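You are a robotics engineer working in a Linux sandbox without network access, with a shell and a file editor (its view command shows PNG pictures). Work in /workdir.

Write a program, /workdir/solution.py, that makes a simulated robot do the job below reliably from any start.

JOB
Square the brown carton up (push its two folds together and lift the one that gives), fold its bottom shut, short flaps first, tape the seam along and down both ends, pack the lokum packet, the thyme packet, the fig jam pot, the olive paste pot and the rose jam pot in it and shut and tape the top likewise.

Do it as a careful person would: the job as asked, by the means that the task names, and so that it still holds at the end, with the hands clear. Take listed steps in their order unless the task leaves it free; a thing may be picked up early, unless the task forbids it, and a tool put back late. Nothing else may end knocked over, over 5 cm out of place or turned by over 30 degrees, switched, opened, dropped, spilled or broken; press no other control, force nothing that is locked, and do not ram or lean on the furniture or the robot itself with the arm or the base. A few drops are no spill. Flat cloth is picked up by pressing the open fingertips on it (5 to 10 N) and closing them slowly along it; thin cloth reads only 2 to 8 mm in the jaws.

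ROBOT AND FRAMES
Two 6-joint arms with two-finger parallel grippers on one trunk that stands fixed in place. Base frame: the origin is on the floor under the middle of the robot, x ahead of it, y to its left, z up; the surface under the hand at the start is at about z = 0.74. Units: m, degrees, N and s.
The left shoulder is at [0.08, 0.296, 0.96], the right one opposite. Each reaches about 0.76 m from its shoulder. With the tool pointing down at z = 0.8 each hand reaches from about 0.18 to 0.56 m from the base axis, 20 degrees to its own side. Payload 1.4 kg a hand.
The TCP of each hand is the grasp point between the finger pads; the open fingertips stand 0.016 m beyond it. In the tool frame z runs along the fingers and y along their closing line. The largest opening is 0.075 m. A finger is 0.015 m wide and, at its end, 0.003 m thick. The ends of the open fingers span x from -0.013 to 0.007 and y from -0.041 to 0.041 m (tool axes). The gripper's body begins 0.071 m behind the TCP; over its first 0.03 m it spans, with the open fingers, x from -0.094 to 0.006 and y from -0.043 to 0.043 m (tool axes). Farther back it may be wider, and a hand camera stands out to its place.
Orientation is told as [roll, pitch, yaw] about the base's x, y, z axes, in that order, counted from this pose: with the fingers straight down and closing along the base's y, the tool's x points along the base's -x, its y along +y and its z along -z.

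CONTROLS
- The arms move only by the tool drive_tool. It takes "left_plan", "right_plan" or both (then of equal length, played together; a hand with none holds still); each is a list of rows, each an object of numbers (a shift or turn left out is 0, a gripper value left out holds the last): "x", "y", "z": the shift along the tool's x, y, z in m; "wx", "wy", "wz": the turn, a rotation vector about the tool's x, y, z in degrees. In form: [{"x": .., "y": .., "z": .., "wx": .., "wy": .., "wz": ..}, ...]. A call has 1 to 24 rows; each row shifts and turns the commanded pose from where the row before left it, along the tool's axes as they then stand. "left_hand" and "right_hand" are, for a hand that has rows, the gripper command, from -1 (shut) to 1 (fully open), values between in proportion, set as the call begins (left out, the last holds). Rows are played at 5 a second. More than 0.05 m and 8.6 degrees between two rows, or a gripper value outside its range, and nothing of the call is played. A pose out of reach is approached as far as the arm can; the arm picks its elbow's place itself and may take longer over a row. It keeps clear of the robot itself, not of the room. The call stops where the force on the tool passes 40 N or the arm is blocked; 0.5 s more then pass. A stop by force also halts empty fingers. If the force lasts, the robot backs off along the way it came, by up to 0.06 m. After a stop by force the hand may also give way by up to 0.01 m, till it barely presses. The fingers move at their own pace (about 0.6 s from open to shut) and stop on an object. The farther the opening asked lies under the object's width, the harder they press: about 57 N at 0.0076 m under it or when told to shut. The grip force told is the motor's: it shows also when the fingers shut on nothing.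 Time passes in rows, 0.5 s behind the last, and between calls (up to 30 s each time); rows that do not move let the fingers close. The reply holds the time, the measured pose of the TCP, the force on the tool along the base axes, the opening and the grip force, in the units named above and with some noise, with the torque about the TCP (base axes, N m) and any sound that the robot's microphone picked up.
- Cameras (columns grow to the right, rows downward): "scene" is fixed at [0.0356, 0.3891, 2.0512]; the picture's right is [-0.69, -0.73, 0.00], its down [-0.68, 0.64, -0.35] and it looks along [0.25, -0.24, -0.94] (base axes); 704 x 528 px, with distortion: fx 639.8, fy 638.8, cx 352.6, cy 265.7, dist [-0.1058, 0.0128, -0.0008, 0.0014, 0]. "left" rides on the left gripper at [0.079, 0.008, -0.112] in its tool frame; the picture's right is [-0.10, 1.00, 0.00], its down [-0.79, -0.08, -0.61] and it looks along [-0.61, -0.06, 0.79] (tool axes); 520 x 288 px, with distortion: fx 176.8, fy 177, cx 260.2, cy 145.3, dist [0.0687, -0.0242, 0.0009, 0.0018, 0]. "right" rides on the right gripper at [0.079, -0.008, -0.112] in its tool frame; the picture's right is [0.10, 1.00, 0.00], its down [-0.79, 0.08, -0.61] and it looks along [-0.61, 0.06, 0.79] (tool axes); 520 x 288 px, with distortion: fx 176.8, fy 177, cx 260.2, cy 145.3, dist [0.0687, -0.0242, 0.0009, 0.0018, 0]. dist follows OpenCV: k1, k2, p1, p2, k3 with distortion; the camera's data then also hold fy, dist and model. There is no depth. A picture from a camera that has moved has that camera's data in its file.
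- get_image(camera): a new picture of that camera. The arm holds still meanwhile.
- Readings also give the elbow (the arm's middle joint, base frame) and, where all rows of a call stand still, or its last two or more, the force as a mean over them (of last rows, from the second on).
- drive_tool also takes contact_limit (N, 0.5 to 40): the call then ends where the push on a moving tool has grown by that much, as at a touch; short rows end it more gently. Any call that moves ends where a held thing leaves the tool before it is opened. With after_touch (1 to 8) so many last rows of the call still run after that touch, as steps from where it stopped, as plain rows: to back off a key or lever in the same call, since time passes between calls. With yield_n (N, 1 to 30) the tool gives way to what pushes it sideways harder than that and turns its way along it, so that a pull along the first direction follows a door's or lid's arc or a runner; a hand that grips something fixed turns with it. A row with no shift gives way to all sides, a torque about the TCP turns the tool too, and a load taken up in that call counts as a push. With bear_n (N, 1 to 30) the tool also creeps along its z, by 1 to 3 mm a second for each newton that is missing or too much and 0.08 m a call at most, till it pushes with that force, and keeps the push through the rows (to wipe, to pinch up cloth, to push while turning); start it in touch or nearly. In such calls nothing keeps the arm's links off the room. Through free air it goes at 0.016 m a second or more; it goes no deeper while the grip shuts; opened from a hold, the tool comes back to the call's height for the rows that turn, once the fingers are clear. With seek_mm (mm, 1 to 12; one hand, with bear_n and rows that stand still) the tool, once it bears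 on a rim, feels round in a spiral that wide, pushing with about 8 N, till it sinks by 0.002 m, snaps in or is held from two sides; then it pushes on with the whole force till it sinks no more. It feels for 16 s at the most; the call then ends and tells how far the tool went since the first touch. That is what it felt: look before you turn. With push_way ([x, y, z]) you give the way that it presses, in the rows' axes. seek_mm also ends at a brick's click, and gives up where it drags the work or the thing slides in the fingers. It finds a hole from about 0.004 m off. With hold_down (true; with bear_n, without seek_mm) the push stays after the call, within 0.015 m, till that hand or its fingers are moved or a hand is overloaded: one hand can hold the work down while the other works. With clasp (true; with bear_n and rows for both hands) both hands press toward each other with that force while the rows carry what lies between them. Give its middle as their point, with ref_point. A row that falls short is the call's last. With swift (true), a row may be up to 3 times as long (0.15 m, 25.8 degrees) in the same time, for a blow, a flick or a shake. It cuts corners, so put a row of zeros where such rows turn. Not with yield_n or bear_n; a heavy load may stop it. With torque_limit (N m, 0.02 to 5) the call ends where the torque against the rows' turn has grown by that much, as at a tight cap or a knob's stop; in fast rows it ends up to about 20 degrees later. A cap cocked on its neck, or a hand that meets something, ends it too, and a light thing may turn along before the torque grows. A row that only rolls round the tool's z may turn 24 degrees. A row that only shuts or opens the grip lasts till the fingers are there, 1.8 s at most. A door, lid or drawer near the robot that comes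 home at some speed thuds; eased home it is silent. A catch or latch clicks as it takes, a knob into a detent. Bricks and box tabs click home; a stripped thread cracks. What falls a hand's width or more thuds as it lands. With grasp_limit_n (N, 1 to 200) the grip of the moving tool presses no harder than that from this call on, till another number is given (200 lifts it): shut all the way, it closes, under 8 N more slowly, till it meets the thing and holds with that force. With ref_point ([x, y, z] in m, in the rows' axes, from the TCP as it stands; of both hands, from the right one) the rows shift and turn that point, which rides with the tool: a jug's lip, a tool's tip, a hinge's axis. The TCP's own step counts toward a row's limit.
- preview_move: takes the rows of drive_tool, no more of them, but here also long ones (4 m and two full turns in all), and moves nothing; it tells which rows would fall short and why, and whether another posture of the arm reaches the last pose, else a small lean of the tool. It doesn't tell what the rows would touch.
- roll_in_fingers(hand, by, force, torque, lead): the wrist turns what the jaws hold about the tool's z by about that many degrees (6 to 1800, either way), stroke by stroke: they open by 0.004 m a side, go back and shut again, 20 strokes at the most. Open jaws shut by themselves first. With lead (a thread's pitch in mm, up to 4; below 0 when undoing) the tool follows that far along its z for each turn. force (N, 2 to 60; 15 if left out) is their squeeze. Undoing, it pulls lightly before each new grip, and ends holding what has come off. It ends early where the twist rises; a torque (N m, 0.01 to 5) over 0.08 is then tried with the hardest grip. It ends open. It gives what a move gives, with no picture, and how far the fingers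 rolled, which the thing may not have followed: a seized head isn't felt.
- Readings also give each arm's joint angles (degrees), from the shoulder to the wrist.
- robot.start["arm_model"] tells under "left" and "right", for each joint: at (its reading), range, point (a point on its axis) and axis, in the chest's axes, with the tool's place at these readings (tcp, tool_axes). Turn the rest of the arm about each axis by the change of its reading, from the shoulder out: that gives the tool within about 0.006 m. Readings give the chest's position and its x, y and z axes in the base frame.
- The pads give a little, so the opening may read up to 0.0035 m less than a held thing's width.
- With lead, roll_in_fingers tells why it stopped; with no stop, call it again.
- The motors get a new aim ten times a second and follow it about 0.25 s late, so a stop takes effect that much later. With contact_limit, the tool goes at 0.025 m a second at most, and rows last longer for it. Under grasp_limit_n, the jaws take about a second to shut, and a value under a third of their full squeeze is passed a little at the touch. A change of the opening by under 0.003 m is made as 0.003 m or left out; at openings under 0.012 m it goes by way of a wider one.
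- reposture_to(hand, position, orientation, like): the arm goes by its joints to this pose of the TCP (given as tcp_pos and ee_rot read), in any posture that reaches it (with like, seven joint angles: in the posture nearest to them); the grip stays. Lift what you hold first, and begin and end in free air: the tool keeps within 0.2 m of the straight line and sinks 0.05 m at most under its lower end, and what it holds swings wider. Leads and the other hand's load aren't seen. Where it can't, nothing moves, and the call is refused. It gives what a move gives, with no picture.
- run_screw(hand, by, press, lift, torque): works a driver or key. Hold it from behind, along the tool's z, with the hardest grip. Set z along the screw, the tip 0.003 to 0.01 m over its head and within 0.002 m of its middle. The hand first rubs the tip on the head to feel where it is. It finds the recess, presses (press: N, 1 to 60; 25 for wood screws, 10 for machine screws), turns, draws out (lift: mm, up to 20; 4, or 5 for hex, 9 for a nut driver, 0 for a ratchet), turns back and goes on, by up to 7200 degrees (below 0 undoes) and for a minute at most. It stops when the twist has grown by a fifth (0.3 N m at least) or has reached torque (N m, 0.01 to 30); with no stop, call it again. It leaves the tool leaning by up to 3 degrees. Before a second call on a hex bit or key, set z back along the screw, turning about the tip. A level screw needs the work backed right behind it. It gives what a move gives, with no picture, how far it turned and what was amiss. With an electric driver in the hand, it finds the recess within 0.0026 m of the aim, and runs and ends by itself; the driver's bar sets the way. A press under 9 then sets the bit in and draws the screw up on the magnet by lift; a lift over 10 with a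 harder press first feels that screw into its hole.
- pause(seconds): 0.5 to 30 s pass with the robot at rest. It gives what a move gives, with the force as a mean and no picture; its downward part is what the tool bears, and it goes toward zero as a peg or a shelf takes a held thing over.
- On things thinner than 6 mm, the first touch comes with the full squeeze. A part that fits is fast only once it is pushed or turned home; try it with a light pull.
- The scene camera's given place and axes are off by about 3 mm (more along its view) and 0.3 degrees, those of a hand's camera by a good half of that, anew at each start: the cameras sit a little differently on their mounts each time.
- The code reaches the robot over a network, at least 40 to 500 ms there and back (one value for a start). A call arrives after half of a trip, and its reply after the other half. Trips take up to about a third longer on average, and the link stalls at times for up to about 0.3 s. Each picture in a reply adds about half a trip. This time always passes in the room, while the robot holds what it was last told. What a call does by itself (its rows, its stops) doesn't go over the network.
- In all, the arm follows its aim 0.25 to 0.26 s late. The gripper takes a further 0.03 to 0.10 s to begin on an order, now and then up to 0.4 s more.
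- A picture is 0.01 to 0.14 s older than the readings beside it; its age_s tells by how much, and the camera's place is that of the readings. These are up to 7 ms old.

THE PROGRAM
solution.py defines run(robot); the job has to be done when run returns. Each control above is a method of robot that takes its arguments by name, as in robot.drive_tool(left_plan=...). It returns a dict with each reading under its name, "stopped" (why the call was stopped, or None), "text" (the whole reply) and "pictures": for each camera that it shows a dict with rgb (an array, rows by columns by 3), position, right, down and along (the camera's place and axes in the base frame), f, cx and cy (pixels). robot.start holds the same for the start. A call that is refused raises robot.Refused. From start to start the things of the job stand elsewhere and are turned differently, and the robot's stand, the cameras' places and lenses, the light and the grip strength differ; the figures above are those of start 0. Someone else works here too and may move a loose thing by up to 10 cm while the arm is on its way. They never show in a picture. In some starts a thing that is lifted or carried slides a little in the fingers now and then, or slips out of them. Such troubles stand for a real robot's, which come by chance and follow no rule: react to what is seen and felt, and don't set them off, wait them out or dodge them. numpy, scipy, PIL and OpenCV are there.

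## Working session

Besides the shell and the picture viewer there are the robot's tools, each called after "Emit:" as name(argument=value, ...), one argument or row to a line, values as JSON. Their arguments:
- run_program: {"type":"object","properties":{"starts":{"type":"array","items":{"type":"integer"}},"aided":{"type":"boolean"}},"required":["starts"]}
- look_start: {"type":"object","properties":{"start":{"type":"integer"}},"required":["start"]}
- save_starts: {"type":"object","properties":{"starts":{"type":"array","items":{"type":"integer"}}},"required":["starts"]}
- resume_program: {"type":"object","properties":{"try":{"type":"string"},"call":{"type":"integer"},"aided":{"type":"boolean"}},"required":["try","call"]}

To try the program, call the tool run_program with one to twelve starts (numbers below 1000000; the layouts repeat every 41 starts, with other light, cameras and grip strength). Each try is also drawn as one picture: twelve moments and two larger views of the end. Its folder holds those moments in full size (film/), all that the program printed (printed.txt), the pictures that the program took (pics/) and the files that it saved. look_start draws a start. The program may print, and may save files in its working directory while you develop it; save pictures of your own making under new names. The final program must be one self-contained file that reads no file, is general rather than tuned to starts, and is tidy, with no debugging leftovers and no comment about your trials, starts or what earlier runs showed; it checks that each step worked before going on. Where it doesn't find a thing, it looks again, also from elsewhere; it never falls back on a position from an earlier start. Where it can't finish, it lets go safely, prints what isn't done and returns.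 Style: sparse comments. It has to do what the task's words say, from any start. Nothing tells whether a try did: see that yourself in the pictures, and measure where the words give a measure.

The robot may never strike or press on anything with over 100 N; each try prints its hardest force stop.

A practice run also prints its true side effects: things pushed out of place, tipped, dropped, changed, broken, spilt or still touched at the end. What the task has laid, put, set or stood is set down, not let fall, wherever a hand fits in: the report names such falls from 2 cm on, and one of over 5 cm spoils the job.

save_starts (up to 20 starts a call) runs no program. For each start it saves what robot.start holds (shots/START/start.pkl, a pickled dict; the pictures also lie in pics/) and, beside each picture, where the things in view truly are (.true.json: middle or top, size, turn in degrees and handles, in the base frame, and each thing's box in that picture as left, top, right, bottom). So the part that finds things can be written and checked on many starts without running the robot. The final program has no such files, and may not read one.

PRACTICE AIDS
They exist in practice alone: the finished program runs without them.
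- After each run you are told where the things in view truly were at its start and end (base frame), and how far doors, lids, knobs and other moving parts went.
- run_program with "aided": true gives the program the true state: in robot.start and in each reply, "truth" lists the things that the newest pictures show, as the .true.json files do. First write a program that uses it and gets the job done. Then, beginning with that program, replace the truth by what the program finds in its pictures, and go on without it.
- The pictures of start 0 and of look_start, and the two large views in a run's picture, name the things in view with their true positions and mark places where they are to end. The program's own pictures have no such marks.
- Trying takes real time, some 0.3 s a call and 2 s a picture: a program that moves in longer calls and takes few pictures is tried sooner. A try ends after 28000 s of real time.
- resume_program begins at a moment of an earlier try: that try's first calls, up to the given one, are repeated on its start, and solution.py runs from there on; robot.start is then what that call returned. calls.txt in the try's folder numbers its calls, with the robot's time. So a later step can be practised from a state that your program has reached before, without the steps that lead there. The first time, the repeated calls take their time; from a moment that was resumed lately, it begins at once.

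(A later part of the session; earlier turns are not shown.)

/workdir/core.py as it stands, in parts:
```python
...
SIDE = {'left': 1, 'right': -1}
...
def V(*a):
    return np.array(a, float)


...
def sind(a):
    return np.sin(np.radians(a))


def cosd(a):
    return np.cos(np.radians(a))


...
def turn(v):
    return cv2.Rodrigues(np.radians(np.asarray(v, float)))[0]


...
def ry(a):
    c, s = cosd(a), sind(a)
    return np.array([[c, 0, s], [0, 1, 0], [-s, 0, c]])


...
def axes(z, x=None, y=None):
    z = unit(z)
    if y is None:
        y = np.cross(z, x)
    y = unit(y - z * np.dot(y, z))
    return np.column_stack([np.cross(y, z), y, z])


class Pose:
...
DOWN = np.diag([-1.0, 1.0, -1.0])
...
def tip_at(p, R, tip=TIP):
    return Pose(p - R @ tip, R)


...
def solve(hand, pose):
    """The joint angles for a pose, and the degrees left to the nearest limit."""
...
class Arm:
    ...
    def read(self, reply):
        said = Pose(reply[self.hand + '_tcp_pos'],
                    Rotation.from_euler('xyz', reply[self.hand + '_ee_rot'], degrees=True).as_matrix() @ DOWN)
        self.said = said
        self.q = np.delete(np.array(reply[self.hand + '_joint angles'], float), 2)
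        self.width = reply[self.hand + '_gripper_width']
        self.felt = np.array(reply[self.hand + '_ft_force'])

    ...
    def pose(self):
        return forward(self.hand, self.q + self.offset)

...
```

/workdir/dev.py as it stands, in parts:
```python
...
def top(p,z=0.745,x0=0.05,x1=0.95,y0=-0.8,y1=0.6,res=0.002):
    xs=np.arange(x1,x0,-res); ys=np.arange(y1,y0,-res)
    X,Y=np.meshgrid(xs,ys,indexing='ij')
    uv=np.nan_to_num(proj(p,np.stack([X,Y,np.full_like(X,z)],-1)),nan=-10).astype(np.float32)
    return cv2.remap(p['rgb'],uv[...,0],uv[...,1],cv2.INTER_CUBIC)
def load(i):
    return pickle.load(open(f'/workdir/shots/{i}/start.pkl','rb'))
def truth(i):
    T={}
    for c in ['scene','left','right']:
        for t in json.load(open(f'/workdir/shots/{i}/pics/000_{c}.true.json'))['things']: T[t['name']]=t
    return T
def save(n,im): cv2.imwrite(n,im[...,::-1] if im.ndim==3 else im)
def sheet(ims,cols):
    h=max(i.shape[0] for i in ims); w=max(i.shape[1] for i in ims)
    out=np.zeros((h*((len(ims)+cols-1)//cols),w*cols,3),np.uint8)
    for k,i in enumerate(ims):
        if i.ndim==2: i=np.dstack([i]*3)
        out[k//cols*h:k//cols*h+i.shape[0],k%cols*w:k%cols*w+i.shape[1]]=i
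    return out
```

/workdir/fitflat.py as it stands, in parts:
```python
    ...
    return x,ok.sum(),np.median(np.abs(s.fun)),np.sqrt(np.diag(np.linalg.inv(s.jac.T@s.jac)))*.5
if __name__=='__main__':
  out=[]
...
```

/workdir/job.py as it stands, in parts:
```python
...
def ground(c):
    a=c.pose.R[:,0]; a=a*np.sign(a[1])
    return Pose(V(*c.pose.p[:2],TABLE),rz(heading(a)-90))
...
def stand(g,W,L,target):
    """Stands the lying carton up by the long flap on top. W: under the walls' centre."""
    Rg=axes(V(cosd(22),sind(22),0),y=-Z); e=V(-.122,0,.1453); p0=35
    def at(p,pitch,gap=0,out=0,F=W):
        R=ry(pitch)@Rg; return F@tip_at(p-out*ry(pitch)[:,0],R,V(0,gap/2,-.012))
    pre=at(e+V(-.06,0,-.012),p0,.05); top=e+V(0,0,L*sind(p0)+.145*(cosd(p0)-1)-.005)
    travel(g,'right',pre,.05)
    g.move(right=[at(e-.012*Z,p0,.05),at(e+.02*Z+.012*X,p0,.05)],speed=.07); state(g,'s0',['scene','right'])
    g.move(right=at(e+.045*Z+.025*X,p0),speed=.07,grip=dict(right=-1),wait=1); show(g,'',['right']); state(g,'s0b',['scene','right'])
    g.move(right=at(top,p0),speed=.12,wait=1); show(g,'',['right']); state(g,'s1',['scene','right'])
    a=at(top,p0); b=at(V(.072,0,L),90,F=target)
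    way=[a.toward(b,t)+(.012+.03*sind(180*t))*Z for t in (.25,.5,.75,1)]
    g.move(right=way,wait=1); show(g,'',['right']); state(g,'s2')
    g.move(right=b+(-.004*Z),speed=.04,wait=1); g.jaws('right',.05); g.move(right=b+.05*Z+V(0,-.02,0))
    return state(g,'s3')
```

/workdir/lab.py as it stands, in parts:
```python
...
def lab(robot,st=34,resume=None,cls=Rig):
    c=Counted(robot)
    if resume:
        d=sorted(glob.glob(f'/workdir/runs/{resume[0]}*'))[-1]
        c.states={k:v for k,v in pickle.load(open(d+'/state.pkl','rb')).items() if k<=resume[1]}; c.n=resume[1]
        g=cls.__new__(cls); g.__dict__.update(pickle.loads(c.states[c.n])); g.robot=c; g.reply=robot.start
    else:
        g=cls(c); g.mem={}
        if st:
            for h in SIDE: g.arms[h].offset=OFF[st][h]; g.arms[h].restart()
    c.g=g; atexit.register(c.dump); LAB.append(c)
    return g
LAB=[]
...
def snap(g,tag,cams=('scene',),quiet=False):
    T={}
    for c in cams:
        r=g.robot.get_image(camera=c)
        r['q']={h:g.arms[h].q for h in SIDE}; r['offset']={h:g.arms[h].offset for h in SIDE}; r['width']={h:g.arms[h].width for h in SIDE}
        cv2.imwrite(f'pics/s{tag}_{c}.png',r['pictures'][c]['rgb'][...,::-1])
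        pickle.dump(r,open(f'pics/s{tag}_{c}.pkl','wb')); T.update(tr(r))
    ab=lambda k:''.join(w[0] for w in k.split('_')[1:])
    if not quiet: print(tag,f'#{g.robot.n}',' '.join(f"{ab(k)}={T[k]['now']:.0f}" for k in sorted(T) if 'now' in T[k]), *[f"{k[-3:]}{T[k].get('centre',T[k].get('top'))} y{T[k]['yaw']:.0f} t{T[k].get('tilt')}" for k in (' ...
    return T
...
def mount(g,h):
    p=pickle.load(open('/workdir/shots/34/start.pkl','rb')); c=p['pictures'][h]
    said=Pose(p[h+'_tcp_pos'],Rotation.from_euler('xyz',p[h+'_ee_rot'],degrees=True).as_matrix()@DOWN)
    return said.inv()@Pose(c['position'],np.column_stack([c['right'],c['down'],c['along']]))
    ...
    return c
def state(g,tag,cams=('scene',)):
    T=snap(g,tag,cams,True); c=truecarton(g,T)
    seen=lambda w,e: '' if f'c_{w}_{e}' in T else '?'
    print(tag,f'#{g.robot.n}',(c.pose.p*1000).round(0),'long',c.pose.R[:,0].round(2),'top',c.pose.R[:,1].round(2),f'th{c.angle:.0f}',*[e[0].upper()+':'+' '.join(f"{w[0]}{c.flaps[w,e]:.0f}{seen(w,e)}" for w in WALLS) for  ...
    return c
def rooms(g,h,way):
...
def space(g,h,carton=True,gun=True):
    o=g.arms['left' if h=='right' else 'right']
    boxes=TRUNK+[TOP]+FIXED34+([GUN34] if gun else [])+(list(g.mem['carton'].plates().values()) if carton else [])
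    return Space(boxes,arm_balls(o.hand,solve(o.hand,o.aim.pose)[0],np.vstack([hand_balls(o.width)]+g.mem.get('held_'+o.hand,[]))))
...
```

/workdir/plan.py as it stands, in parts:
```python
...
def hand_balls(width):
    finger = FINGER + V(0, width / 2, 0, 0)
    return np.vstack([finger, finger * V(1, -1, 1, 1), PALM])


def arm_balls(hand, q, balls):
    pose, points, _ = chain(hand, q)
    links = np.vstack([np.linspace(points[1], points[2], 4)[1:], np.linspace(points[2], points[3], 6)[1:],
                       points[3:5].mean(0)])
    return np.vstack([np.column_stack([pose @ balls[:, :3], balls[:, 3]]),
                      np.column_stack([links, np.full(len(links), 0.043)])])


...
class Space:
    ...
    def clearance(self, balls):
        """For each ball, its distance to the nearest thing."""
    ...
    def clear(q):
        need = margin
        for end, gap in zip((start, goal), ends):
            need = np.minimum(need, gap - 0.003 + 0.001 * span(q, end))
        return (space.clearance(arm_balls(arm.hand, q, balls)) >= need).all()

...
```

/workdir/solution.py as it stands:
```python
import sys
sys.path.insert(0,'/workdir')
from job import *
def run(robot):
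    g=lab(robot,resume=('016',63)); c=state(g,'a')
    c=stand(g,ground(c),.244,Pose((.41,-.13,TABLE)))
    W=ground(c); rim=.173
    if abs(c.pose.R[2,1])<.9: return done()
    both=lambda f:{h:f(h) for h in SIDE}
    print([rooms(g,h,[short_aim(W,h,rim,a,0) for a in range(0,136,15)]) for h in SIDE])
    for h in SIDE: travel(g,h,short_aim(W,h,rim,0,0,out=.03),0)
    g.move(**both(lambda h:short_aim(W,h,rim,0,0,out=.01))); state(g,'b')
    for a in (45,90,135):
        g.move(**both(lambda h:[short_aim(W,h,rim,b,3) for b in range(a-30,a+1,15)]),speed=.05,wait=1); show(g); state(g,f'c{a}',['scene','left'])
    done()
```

```bash
cd /workdir; cat > dry.py <<'E'
import sys,os; sys.path.insert(0,'/workdir')
import lab
from lab import *
class Fake:
    dry=True
    class Refused(Exception): pass
    def __init__(s,st=34):
        s.start=pickle.load(open(f'/workdir/shots/{st}/start.pkl','rb')); s.t=0
        import dev; s.start['truth']=list(dev.truth(st).values())
        s.cmd=None; s.w={h:.075 for h in SIDE}
    def sync(s):
        g=lab.LAB[-1].g
        if s.cmd is None: s.cmd={h:g.arms[h].sent for h in SIDE}; s.w={h:g.arms[h].width for h in SIDE}
    def rep(s):
        r={'stopped':None,'text':'','pictures':{}}
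        for h in SIDE:
            q,m=solve(h,s.cmd[h]); 
            r[h+'_tcp_pos']=s.cmd[h].p; r[h+'_ee_rot']=Rotation.from_matrix(s.cmd[h].R@DOWN).as_euler('xyz',degrees=True)
            r[h+'_joint angles']=list(np.insert(q,2,0)); r[h+'_gripper_width']=s.w[h]; r[h+'_ft_force']=[0,0,0]
        return r
    def drive_tool(s,**a):
        s.sync()
        for h in SIDE:
            lo=99
            for r in a.get(h+'_plan',[]):
                s.cmd[h]=s.cmd[h]@Pose([r.get(k,0) for k in 'xyz'],turn([r.get('w'+k,0) for k in 'xyz'])); lo=min(lo,solve(h,s.cmd[h])[1])
            if lo<1.5: print('   TIGHT',h,'call',lab.LAB[-1].n+1,round(lo,1),solve(h,s.cmd[h])[0].round(0))
            if h+'_hand' in a: s.w[h]=(a[h+'_hand']+1)*.0375
        s.t+=.7+.2*len(a.get('left_plan') or a.get('right_plan'))
        return s.rep()
    def pause(s,seconds): s.sync(); s.t+=seconds; return s.rep()
    def get_image(s,camera): return {'stopped':None,'text':'','pictures':{camera:s.start['pictures'][camera]}}
if __name__=='__main__':
    os.makedirs('/tmp/dry/pics',exist_ok=True); os.chdir('/tmp/dry')
    import runpy; f=Fake(); runpy.run_path('/workdir/solution.py')['run'](f); print('dry time',f.t)
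E
python - <<'E'
s=open('lab.py').read()
s=s.replace("def state(g,tag,cams=('scene',)):\n","def state(g,tag,cams=('scene',)):\n    if getattr(g.robot.r,'dry',0):\n        for c in cams: g.robot.get_image(camera=c)\n        return g.mem['carton']\n")
s=s.replace("d=sorted(glob.glob(f'/workdir/runs/{resume[0]}*'))[-1]","d=sorted(glob.glob(f'/workdir/runs/{resume[0]}*'))[-1]")
open('lab.py','w').write(s)
E
cat > t.py <<'E'
from job import *
import dry
g=lab(dry.Fake(),resume=('020',64)); c=g.mem['carton']; W=ground(c)
Rg=axes(V(cosd(22),sind(22),0),y=-Z); e=V(-.122,0,.1453)
P=W@tip_at(e+V(-.06,0,-.012),ry(35)@Rg,V(0,.025,-.012))
sp=space(g,'right'); b=hand_balls(.05)
for p in (g.right.aim.pose,P):
    q=solve('right',p)[0]; print(p.p,q,(sp.clearance(arm_balls('right',q,b))*1000).round(0))
LAB.clear(); atexit._clear()
E
python t.py
```

```text
[ 0.4072 -0.2901  0.8415] [-14.8284  33.6485 101.4473  46.1966  52.7909  -3.5696] [103. 111. 116. 131. 120. 118.  70.  66.  54.  58.  50.  54. 122.  79. 115.  76. 102. 137. 133. 125.  70. 108. 151. 191. 232. 261. 234. 208. 171.]
[0.3378 0.0118 0.8874] [ 66.761   19.4828 126.9396 -11.1168 131.5727 -41.453 ] [ 43.  49.  61.  87.  90. 110.  16.  27.  42.  71.  75.  98. 101.  93. 121. 114. 119.  86.  89. 107.  -7. -21. -10.   4.  19.  34.  48.  63.  73.]
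```

```bash
cd /workdir; python - <<'E'
import cv2
im=cv2.imread('runs/020_start34/film/11_142s.png') if 0 else None
import glob
f=sorted(glob.glob('runs/020_start34/film/*'))[-1]; im=cv2.imread(f); print(im.shape, cv2.imread('runs/020_start34/film.png').shape)
F=cv2.imread('runs/020_start34/film.png'); h=F.shape[0]
cv2.imwrite('v/b.png',cv2.resize(F[int(h*.6):],None,fx=.7,fy=.7,interpolation=cv2.INTER_AREA))
E
```

```text
(400, 640, 3) (1000, 1280, 3)
```

View /workdir/v/b.png

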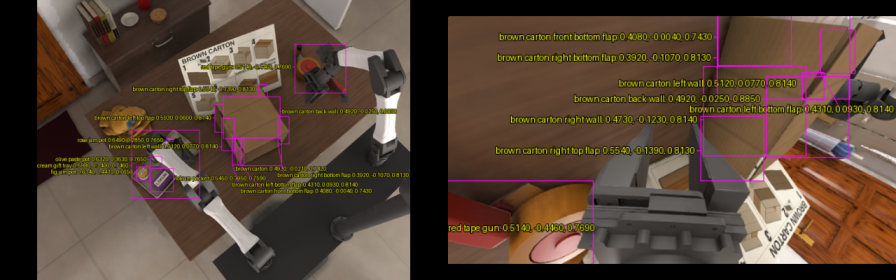

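```bash
cd /workdir; cat > t.py <<'E'
from dev import *
ims=[]
for z in (.80,.89):
  for i in (0,34,13,39):
    p=load(i); im=top(p['pictures']['scene'],z,-.3,.3,-.5,.5,.003); im=(255*(im/255.)**.6).astype(np.uint8)
    for x in (0,.1,.2): cv2.line(im,(0,int((.3-x)/.003)),(333,int((.3-x)/.003)),(0,255,0))
    ims.append(im)
save('v/b.png',sheet(ims,4))
E
python t.py
```

```text
(no output)
```

View /workdir/v/b.png

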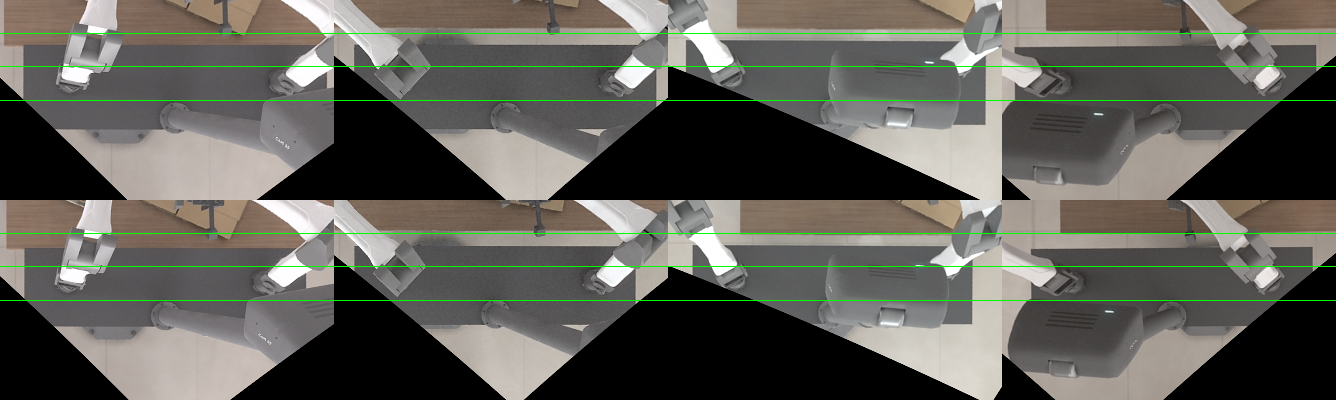

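```bash
cd /workdir
sed -i 's/^TRUNK = .*/TRUNK = [(Pose((0.04, 0, 0.875)), V(0.12, 0.42, 0.018)), (Pose((-0.04, 0, 1.2)), V(0.04, 0.04, 0.35))]/' plan.py
python - <<'E'
s=open('job.py').read()
s=s.replace("    return state(g,'s3')","    c=g.mem['carton']; c.pose=Pose(target.p+(L-.122)*Z,target.R@ry(90)@W.R.T@c.pose.R)\n    return state(g,'s3')")
open('job.py','w').write(s)
E
python dry.py | grep -v ' tip'
```

```text
Traceback (most recent call last):
  File "/workdir/dry.py", line 35, in <module>
    import runpy; f=Fake(); runpy.run_path('/workdir/solution.py')['run'](f); print('dry time',f.t)
                            ~~~~~~~~~~~~~~~~~~~~~~~~~~~~~~~~~~~~~~~~~~~~~^^^
  File "/workdir/solution.py", line 5, in run
    g=lab(robot,resume=('016',63)); c=state(g,'a')
                                      ~~~~~^^^^^^^
  File "/workdir/lab.py", line 99, in state
    return g.mem['carton']
           ~~~~~^^^^^^^^^^
KeyError: 'carton'
```

```bash
cd /workdir; ls; cat solution.py
```

```text
__pycache__
base.py
carton.py
core.py
dev.py
dry.py
fitflat.py
job.py
kin.py
lab.py
pics
plan.py
poseerr.pkl
pv.py
runs
shots
solution.py
start0
t.py
truecam.py
v
import sys
sys.path.insert(0,'/workdir')
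from job import *
def run(robot):
    g=lab(robot,resume=('016',63)); c=state(g,'a')
    c=stand(g,ground(c),.244,Pose((.41,-.13,TABLE)))
    W=ground(c); rim=.173
    if abs(c.pose.R[2,1])<.9: return done()
    both=lambda f:{h:f(h) for h in SIDE}
    print([rooms(g,h,[short_aim(W,h,rim,a,0) for a in range(0,136,15)]) for h in SIDE])
    for h in SIDE: travel(g,h,short_aim(W,h,rim,0,0,out=.03),0)
    g.move(**both(lambda h:short_aim(W,h,rim,0,0,out=.01))); state(g,'b')
    for a in (45,90,135):
        g.move(**both(lambda h:[short_aim(W,h,rim,b,3) for b in range(a-30,a+1,15)]),speed=.05,wait=1); show(g); state(g,f'c{a}',['scene','left'])
    done()
```

```bash
cd /workdir; cat core.py carton.py plan.py
```

```text
import numpy as np
import cv2
from scipy import ndimage as ndi
from scipy.optimize import least_squares
from scipy.spatial.transform import Rotation

X, Y, Z = np.eye(3)
TABLE = 0.74
SIDE = {'left': 1, 'right': -1}


class Trouble(Exception):
    pass


def V(*a):
    return np.array(a, float)


def unit(v):
    return np.asarray(v, float) / np.linalg.norm(v)


def sind(a):
    return np.sin(np.radians(a))


def cosd(a):
    return np.cos(np.radians(a))


def wrap(a, period=360):
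    return (a + period / 2) % period - period / 2


def heading(v):
    return np.degrees(np.arctan2(v[1], v[0]))


def turn(v):
    return cv2.Rodrigues(np.radians(np.asarray(v, float)))[0]


def turn_of(R):
    return Rotation.from_matrix(R).as_rotvec(degrees=True)


def rx(a):
    c, s = cosd(a), sind(a)
    return np.array([[1, 0, 0], [0, c, -s], [0, s, c]])


def ry(a):
    c, s = cosd(a), sind(a)
    return np.array([[c, 0, s], [0, 1, 0], [-s, 0, c]])


def rz(a):
    c, s = cosd(a), sind(a)
    return np.array([[c, -s, 0], [s, c, 0], [0, 0, 1]])


def axes(z, x=None, y=None):
    z = unit(z)
    if y is None:
        y = np.cross(z, x)
    y = unit(y - z * np.dot(y, z))
    return np.column_stack([np.cross(y, z), y, z])


class Pose:
    def __init__(self, p=(0, 0, 0), R=np.eye(3)):
        self.p, self.R = np.array(p, float), np.array(R, float)

    def __matmul__(self, other):
        if isinstance(other, Pose):
            return Pose(self.p + self.R @ other.p, self.R @ other.R)
        return np.asarray(other, float) @ self.R.T + self.p

    def __add__(self, shift):
        return Pose(self.p + shift, self.R)

    def inv(self):
        return Pose(-self.R.T @ self.p, self.R.T)

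    def toward(self, other, t):
        return Pose(self.p + t * (other.p - self.p), self.R @ turn(t * turn_of(self.R.T @ other.R)))

    def gap(self, other):
        return np.linalg.norm(self.p - other.p), np.linalg.norm(turn_of(self.R.T @ other.R))


# ---------------------------------------------------------------- arms

DOWN = np.diag([-1.0, 1.0, -1.0])
TIP = V(-0.003, 0, 0.016)
WRIST_TO_TCP = V(0.044, 0, 0.1664)
UPPER, FORE = 0.264, V(0.245, 0, 0.06)
LOW, HIGH = V(-148, -88, 2, -88, 2, -118), V(173, 118, 175, 88, 178, 118)
STIFFNESS = V(80, 80, 80, 10, 10, 10)
FRICTION = V(0.25, 0.6, 0.45, 0.42, 0.5, 0.42)


def tip_at(p, R, tip=TIP):
    return Pose(p - R @ tip, R)


def chain(hand, q):
    """The tool's pose, and each joint's point and axis."""
    s = SIDE[hand]
    A = rz(-s * q[0])
    base = V(0.06, 0.3 * s, 0.96)
    shoulder = base + 0.02 * A[:, 0]
    elbow = shoulder + A @ ry(q[1]) @ V(0, 0, UPPER)
    knuckle = elbow + A @ ry(q[1] + q[2] - 90) @ FORE
    B = A @ ry(q[1] + q[2] + q[3] - 180)
    wrist = knuckle - 0.074 * B[:, 2]
    R = B @ rx(s * (q[4] - 90)) @ rz(s * q[5]) @ DOWN
    points = np.array([base, shoulder, elbow, knuckle, wrist, wrist])
    spins = np.array([-s * Z, A[:, 1], A[:, 1], A[:, 1], s * B[:, 0], -s * R[:, 2]])
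    return Pose(wrist + R @ WRIST_TO_TCP, R), points, spins


def forward(hand, q):
    return chain(hand, q)[0]


def solve(hand, pose):
    """The joint angles for a pose, and the degrees left to the nearest limit."""
    s = SIDE[hand]
    w = pose.p - pose.R @ WRIST_TO_TCP - V(0.06, 0.3 * s, 0.96)
    swing = heading(w)
    M = rz(-swing) @ pose.R @ DOWN
    pitch = np.degrees(np.arctan2(M[0, 2], M[2, 2]))
    lean = -np.degrees(np.arcsin(np.clip(M[1, 2], -1, 1)))
    roll = np.degrees(np.arctan2(M[1, 0], M[1, 1]))
    r = np.hypot(w[0], w[1]) - 0.02 + 0.074 * sind(pitch)
    h = w[2] + 0.074 * cosd(pitch)
    d, fore = np.hypot(r, h), np.linalg.norm(FORE)

    def corner(a, b, c):
        return np.degrees(np.arccos(np.clip((a * a + b * b - c * c) / (2 * a * b), -1, 1)))

    elbow = 180 - corner(UPPER, fore, d) + heading(FORE[[0, 2]])
    shoulder = np.degrees(np.arctan2(r, h)) - corner(UPPER, d, fore)
    q = V(-s * swing, shoulder, elbow, wrap(pitch + 180 - shoulder - elbow), 90 + s * lean, s * roll)
    return q, min((q - LOW).min(), (HIGH - q).min(), (0.509 - d) * 500)


def torques(hand, q, force, at=TIP):
    pose, points, spins = chain(hand, q)
    return np.cross(spins, pose @ at - points) @ force


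class Aim:
    """A true pose of the tool, with the force that its point `at` is to exert."""

    def __init__(self, pose, force=(0, 0, 0), at=TIP):
        self.pose, self.force, self.at = pose, np.array(force, float), at


class Arm:
    def __init__(self, hand):
        self.hand = hand
        self.offset = np.zeros(6)
        self.drag = np.zeros(6)
        self.trim = np.zeros(6)
        self.load = None

    def read(self, reply):
        said = Pose(reply[self.hand + '_tcp_pos'],
                    Rotation.from_euler('xyz', reply[self.hand + '_ee_rot'], degrees=True).as_matrix() @ DOWN)
        self.said = said
        self.q = np.delete(np.array(reply[self.hand + '_joint angles'], float), 2)
        self.width = reply[self.hand + '_gripper_width']
        self.felt = np.array(reply[self.hand + '_ft_force'])

    @property
    def pose(self):
        return forward(self.hand, self.q + self.offset)

    @property
    def tip(self):
        return self.pose @ TIP

    def restart(self):
        self.sent = self.said
        self.aim = Aim(self.pose)
        self.wanted = self.q.copy()
        self.drag = np.zeros(6)
        self.trim = np.zeros(6)

    def bend(self, q, aim):
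        torque = torques(self.hand, q, aim.force, aim.at)
        if self.load:
            torque = torque + torques(self.hand, q, self.load[0] * Z, self.load[1])
        return np.degrees(torque / STIFFNESS)

    def command(self, aim, wanted, drag):
        """The motors' pose for an aim: offsets, friction and give are allowed for."""
        true, _ = solve(self.hand, aim.pose)
        q = true - self.offset
        drag = np.clip(drag + 2 * (q - wanted), -FRICTION, FRICTION)
        motors = np.clip(q + drag + self.trim + self.bend(true, aim), LOW + 0.5, HIGH - 0.5)
        motors[2] = max(motors[2], 31)
        return forward(self.hand, motors), q, drag

    def room(self, pose):
        q, room = solve(self.hand, pose)
        q = q - self.offset
        return min(room + 3, (q - LOW).min(), (HIGH - q).min(), (q[2] - 31) / 2)


def row(a, b):
    step = a.inv() @ b
    return dict(zip(('x', 'y', 'z', 'wx', 'wy', 'wz'), map(float, np.r_[step.p, turn_of(step.R)])))


class Rig:
    def __init__(self, robot):
        self.robot = robot
        self.arms = {hand: Arm(hand) for hand in SIDE}
        self.left, self.right = self.arms['left'], self.arms['right']
        self.take(robot.start)
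        for arm in self.arms.values():
            arm.restart()

    def take(self, reply):
        self.reply = reply
        for arm in self.arms.values():
            arm.read(reply)

    def between(self, hand, a, b, t, joints):
        if joints:
            qa, qb = solve(hand, a.pose)[0], solve(hand, b.pose)[0]
            pose = forward(hand, qa + t * (qb - qa))
        else:
            pose = a.pose.toward(b.pose, t)
        return Aim(pose, a.force + t * (b.force - a.force), b.at if b.force.any() else a.at)

    def move(self, left=None, right=None, speed=0.15, spin=35, joints=False, wait=0, grip=None, **options):
        """Takes the hands through their aims, both in step. False if the robot stopped short."""
        ways = {hand: [a if isinstance(a, Aim) else Aim(a) for a in (way if isinstance(way, list) else [way])]
                for hand, way in (('left', left), ('right', right)) if way is not None}
        state = {hand: (self.arms[hand].aim, self.arms[hand].sent, self.arms[hand].wanted, self.arms[hand].drag)
                 for hand in ways}
        steps = []
        for k in range(len(next(iter(ways.values())))):
            count = 1
            for hand, way in ways.items():
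                shift, angle = state[hand][0].pose.gap(way[k].pose)
                push = np.linalg.norm(state[hand][0].force - way[k].force)
                count = max(count, int(np.ceil(max(5 * shift / speed, 5 * angle / spin, push / 3) - 1e-6)))
            for _ in range(12):
                now, part = state, []
                for i in range(1, count + 1):
                    new = {}
                    for hand, way in ways.items():
                        aim = self.between(hand, state[hand][0], way[k], i / count, joints)
                        new[hand] = (aim,) + self.arms[hand].command(aim, *now[hand][2:])
                    part.append(({hand: row(now[hand][1], new[hand][1]) for hand in ways}, new))
                    worst = max(max(now[hand][1].gap(new[hand][1]) / V(0.048, 8.4)) for hand in ways)
                    now = new
                    if worst > 1:
                        break
                else:
                    break
                count = int(count * 1.3) + 1
            else:
                raise Trouble('the arm has no way there')
            steps += part
            state = now
        steps += [({hand: {'x': 0.0} for hand in ways}, state)] * wait
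        size = int(np.ceil(len(steps) / np.ceil(len(steps) / 24)))
        for first in range(0, len(steps), size):
            part = steps[first:first + size]
            call = {hand + '_plan': [rows[hand] for rows, _ in part] for hand in ways}
            call.update({hand + '_hand': float(value) for hand, value in (grip or {}).items()})
            self.take(self.robot.drive_tool(**call, **options))
            if self.reply['stopped']:
                for hand in ways:
                    self.arms[hand].restart()
                return False
            for hand in ways:
                arm = self.arms[hand]
                arm.aim, arm.sent, arm.wanted, arm.drag = part[-1][1][hand]
        return True

    def jaws(self, hand, width, force=None):
        options = {} if force is None else {'grasp_limit_n': force}
        self.move(**{hand: self.arms[hand].aim}, wait=3 if force is None else 6,
                  grip={hand: np.clip(width / 0.0375 - 1, -1, 1)}, **options)
        return self.arms[hand].width

    def settle(self, *hands):
        """In free air: takes out what is left of the joints' error."""
        for hand in hands:
            arm = self.arms[hand]
            error = arm.wanted - arm.q
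            far = np.abs(error) > 0.15
            same = np.sign(error) == np.sign(arm.drag)
            arm.trim = np.clip(arm.trim + np.where(far & same, error, 0.5 * error * far), -1.5, 1.5)
            arm.drag = np.where(far, np.sign(error) * FRICTION, arm.drag)
        self.move(**{hand: self.arms[hand].aim for hand in hands}, wait=1)
from core import *

# ---------------------------------------------------------------- the carton

LONG, WIDE, HIGH_WALL, CARD, FLAP, SLOT = 0.2, 0.14, 0.102, 0.0035, 0.071, 0.003
WALLS = ('front', 'right', 'back', 'left')
ENDS = {'bottom': -1, 'top': 1}


class Carton:
    """Its axes: x along the front wall, y from bottom to top, z from the front wall to the back wall."""

    def __init__(self, pose, angle=2.0, flaps=None):
        self.pose, self.angle = pose, angle
        self.flaps = dict(flaps or {(wall, end): 0.0 for wall in WALLS for end in ENDS})

    def plates(self):
        """Each wall and flap as a pose (z inward) and half sizes."""
        slant = V(cosd(self.angle), 0, sind(self.angle))
        corner = -(LONG * X + WIDE * slant) / 2
        out = {}
        for wall, way, length in zip(WALLS, (X, slant, -X, -slant), (LONG, WIDE, LONG, WIDE)):
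            R = np.column_stack([way, Y, np.cross(way, Y)])
            middle = Pose(corner + way * length / 2 - R[:, 2] * CARD / 2, R)
            half = HIGH_WALL / 2 - (0.004 if length == WIDE else 0)
            out[wall] = (self.pose @ middle, V(length / 2, half, CARD / 2))
            for end, s in ENDS.items():
                hinge = middle @ Pose((0, s * half, 0), rx(s * self.flaps[wall, end]))
                out[wall, end] = (self.pose @ hinge @ Pose((0, s * FLAP / 2, 0)), V(length / 2 - SLOT, FLAP / 2, CARD / 2))
            corner = corner + way * length
        return out
from carton import *

# ---------------------------------------------------------------- keeping clear

TRUNK = [(Pose((0.04, 0, 0.875)), V(0.12, 0.42, 0.018)), (Pose((-0.04, 0, 1.2)), V(0.04, 0.04, 0.35))]
TOP = (Pose((0.7, 0, TABLE - 0.5)), V(0.56, 1, 0.5))
FINGER = np.array([[-0.003, 0.002, 0.009, 0.008], [-0.008, 0.004, -0.008, 0.014], [-0.014, 0.007, -0.028, 0.02],
                   [-0.008, 0.014, -0.058, 0.018], [-0.04, 0.013, -0.052, 0.02], [-0.072, 0.013, -0.064, 0.02]])
PALM = np.array([[-0.015, 0.025, -0.085, 0.022], [-0.015, -0.025, -0.085, 0.022], [-0.072, 0.025, -0.085, 0.022],
                 [-0.072, -0.025, -0.085, 0.022], [-0.044, 0, -0.115, 0.036], [-0.044, 0, -0.1664, 0.04],
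                 [0.085, 0, -0.118, 0.022], [0.035, 0, -0.115, 0.018]])


def hand_balls(width):
    finger = FINGER + V(0, width / 2, 0, 0)
    return np.vstack([finger, finger * V(1, -1, 1, 1), PALM])


def arm_balls(hand, q, balls):
    pose, points, _ = chain(hand, q)
    links = np.vstack([np.linspace(points[1], points[2], 4)[1:], np.linspace(points[2], points[3], 6)[1:],
                       points[3:5].mean(0)])
    return np.vstack([np.column_stack([pose @ balls[:, :3], balls[:, 3]]),
                      np.column_stack([links, np.full(len(links), 0.043)])])


def box_balls(pose, half, size=0.035):
    counts = np.ceil(half / size).astype(int)
    grid = np.meshgrid(*[((np.arange(n) + 0.5) / n * 2 - 1) * h for n, h in zip(counts, half)])
    centres = pose @ np.column_stack([part.ravel() for part in grid])
    return np.column_stack([centres, np.full(len(centres), 0.85 * np.linalg.norm(half / counts))])


class Space:
    def __init__(self, boxes, balls=None):
        self.p = np.array([pose.p for pose, _ in boxes])
        self.R = np.array([pose.R for pose, _ in boxes])
        self.half = np.array([half for _, half in boxes])
        self.balls = balls

    def clearance(self, balls):
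        """For each ball, its distance to the nearest thing."""
        over = np.abs(np.einsum('nbi,bij->nbj', balls[:, None, :3] - self.p, self.R)) - self.half
        gap = (np.linalg.norm(np.maximum(over, 0), axis=2) + np.minimum(over.max(2), 0)).min(1)
        if self.balls is not None:
            apart = np.linalg.norm(balls[:, None, :3] - self.balls[:, :3], axis=2) - self.balls[:, 3]
            gap = np.minimum(gap, apart.min(1))
        return gap - balls[:, 3]


def find_way(arm, start, goal, space, balls, margin=0.02):
    """Joint angles to pass through between two postures."""
    weight = V(1, 1, 0.8, 0.5, 0.5, 0.3)
    ends = [space.clearance(arm_balls(arm.hand, q, balls)) for q in (start, goal)]

    def span(a, b):
        return np.linalg.norm((a - b) * weight)

    def clear(q):
        need = margin
        for end, gap in zip((start, goal), ends):
            need = np.minimum(need, gap - 0.003 + 0.001 * span(q, end))
        return (space.clearance(arm_balls(arm.hand, q, balls)) >= need).all()

    def free(a, b):
        steps = np.linspace(a, b, int(span(a, b) / 2.5) + 2)
        return all(clear(q) for q in np.vstack([steps[2::4], steps[::4], steps[1::2]]))

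    if free(start, goal):
        return [goal]
    rng = np.random.default_rng(0)
    low, high = LOW + 6 + V(0, 0, 34, 0, 0, 0), HIGH - 6
    trees = [[[start]], [[goal]]]
    for attempt in range(1500):
        mine, other = trees[attempt % 2], trees[1 - attempt % 2]
        aim = np.clip(start + rng.random() * (goal - start) + rng.normal(0, 10 + attempt / 30, 6) / weight, low, high)
        base = min(mine, key=lambda way: span(way[-1], aim))
        q = base[-1] + (aim - base[-1]) * min(1, 25 / span(base[-1], aim))
        if not clear(q) or not free(base[-1], q):
            continue
        mine.append(base + [q])
        meet = min(other, key=lambda way: span(way[-1], q))
        if free(q, meet[-1]):
            way = mine[-1] + meet[::-1]
            way = way[::-1] if attempt % 2 else way
            short = []
            while len(way) > 1:
                way = way[next(k for k in range(len(way) - 1, 0, -1) if k == 1 or free(way[0], way[k])):]
                short.append(way[0])
            return short
    raise Trouble(f'the {arm.hand} arm finds no free way')
```

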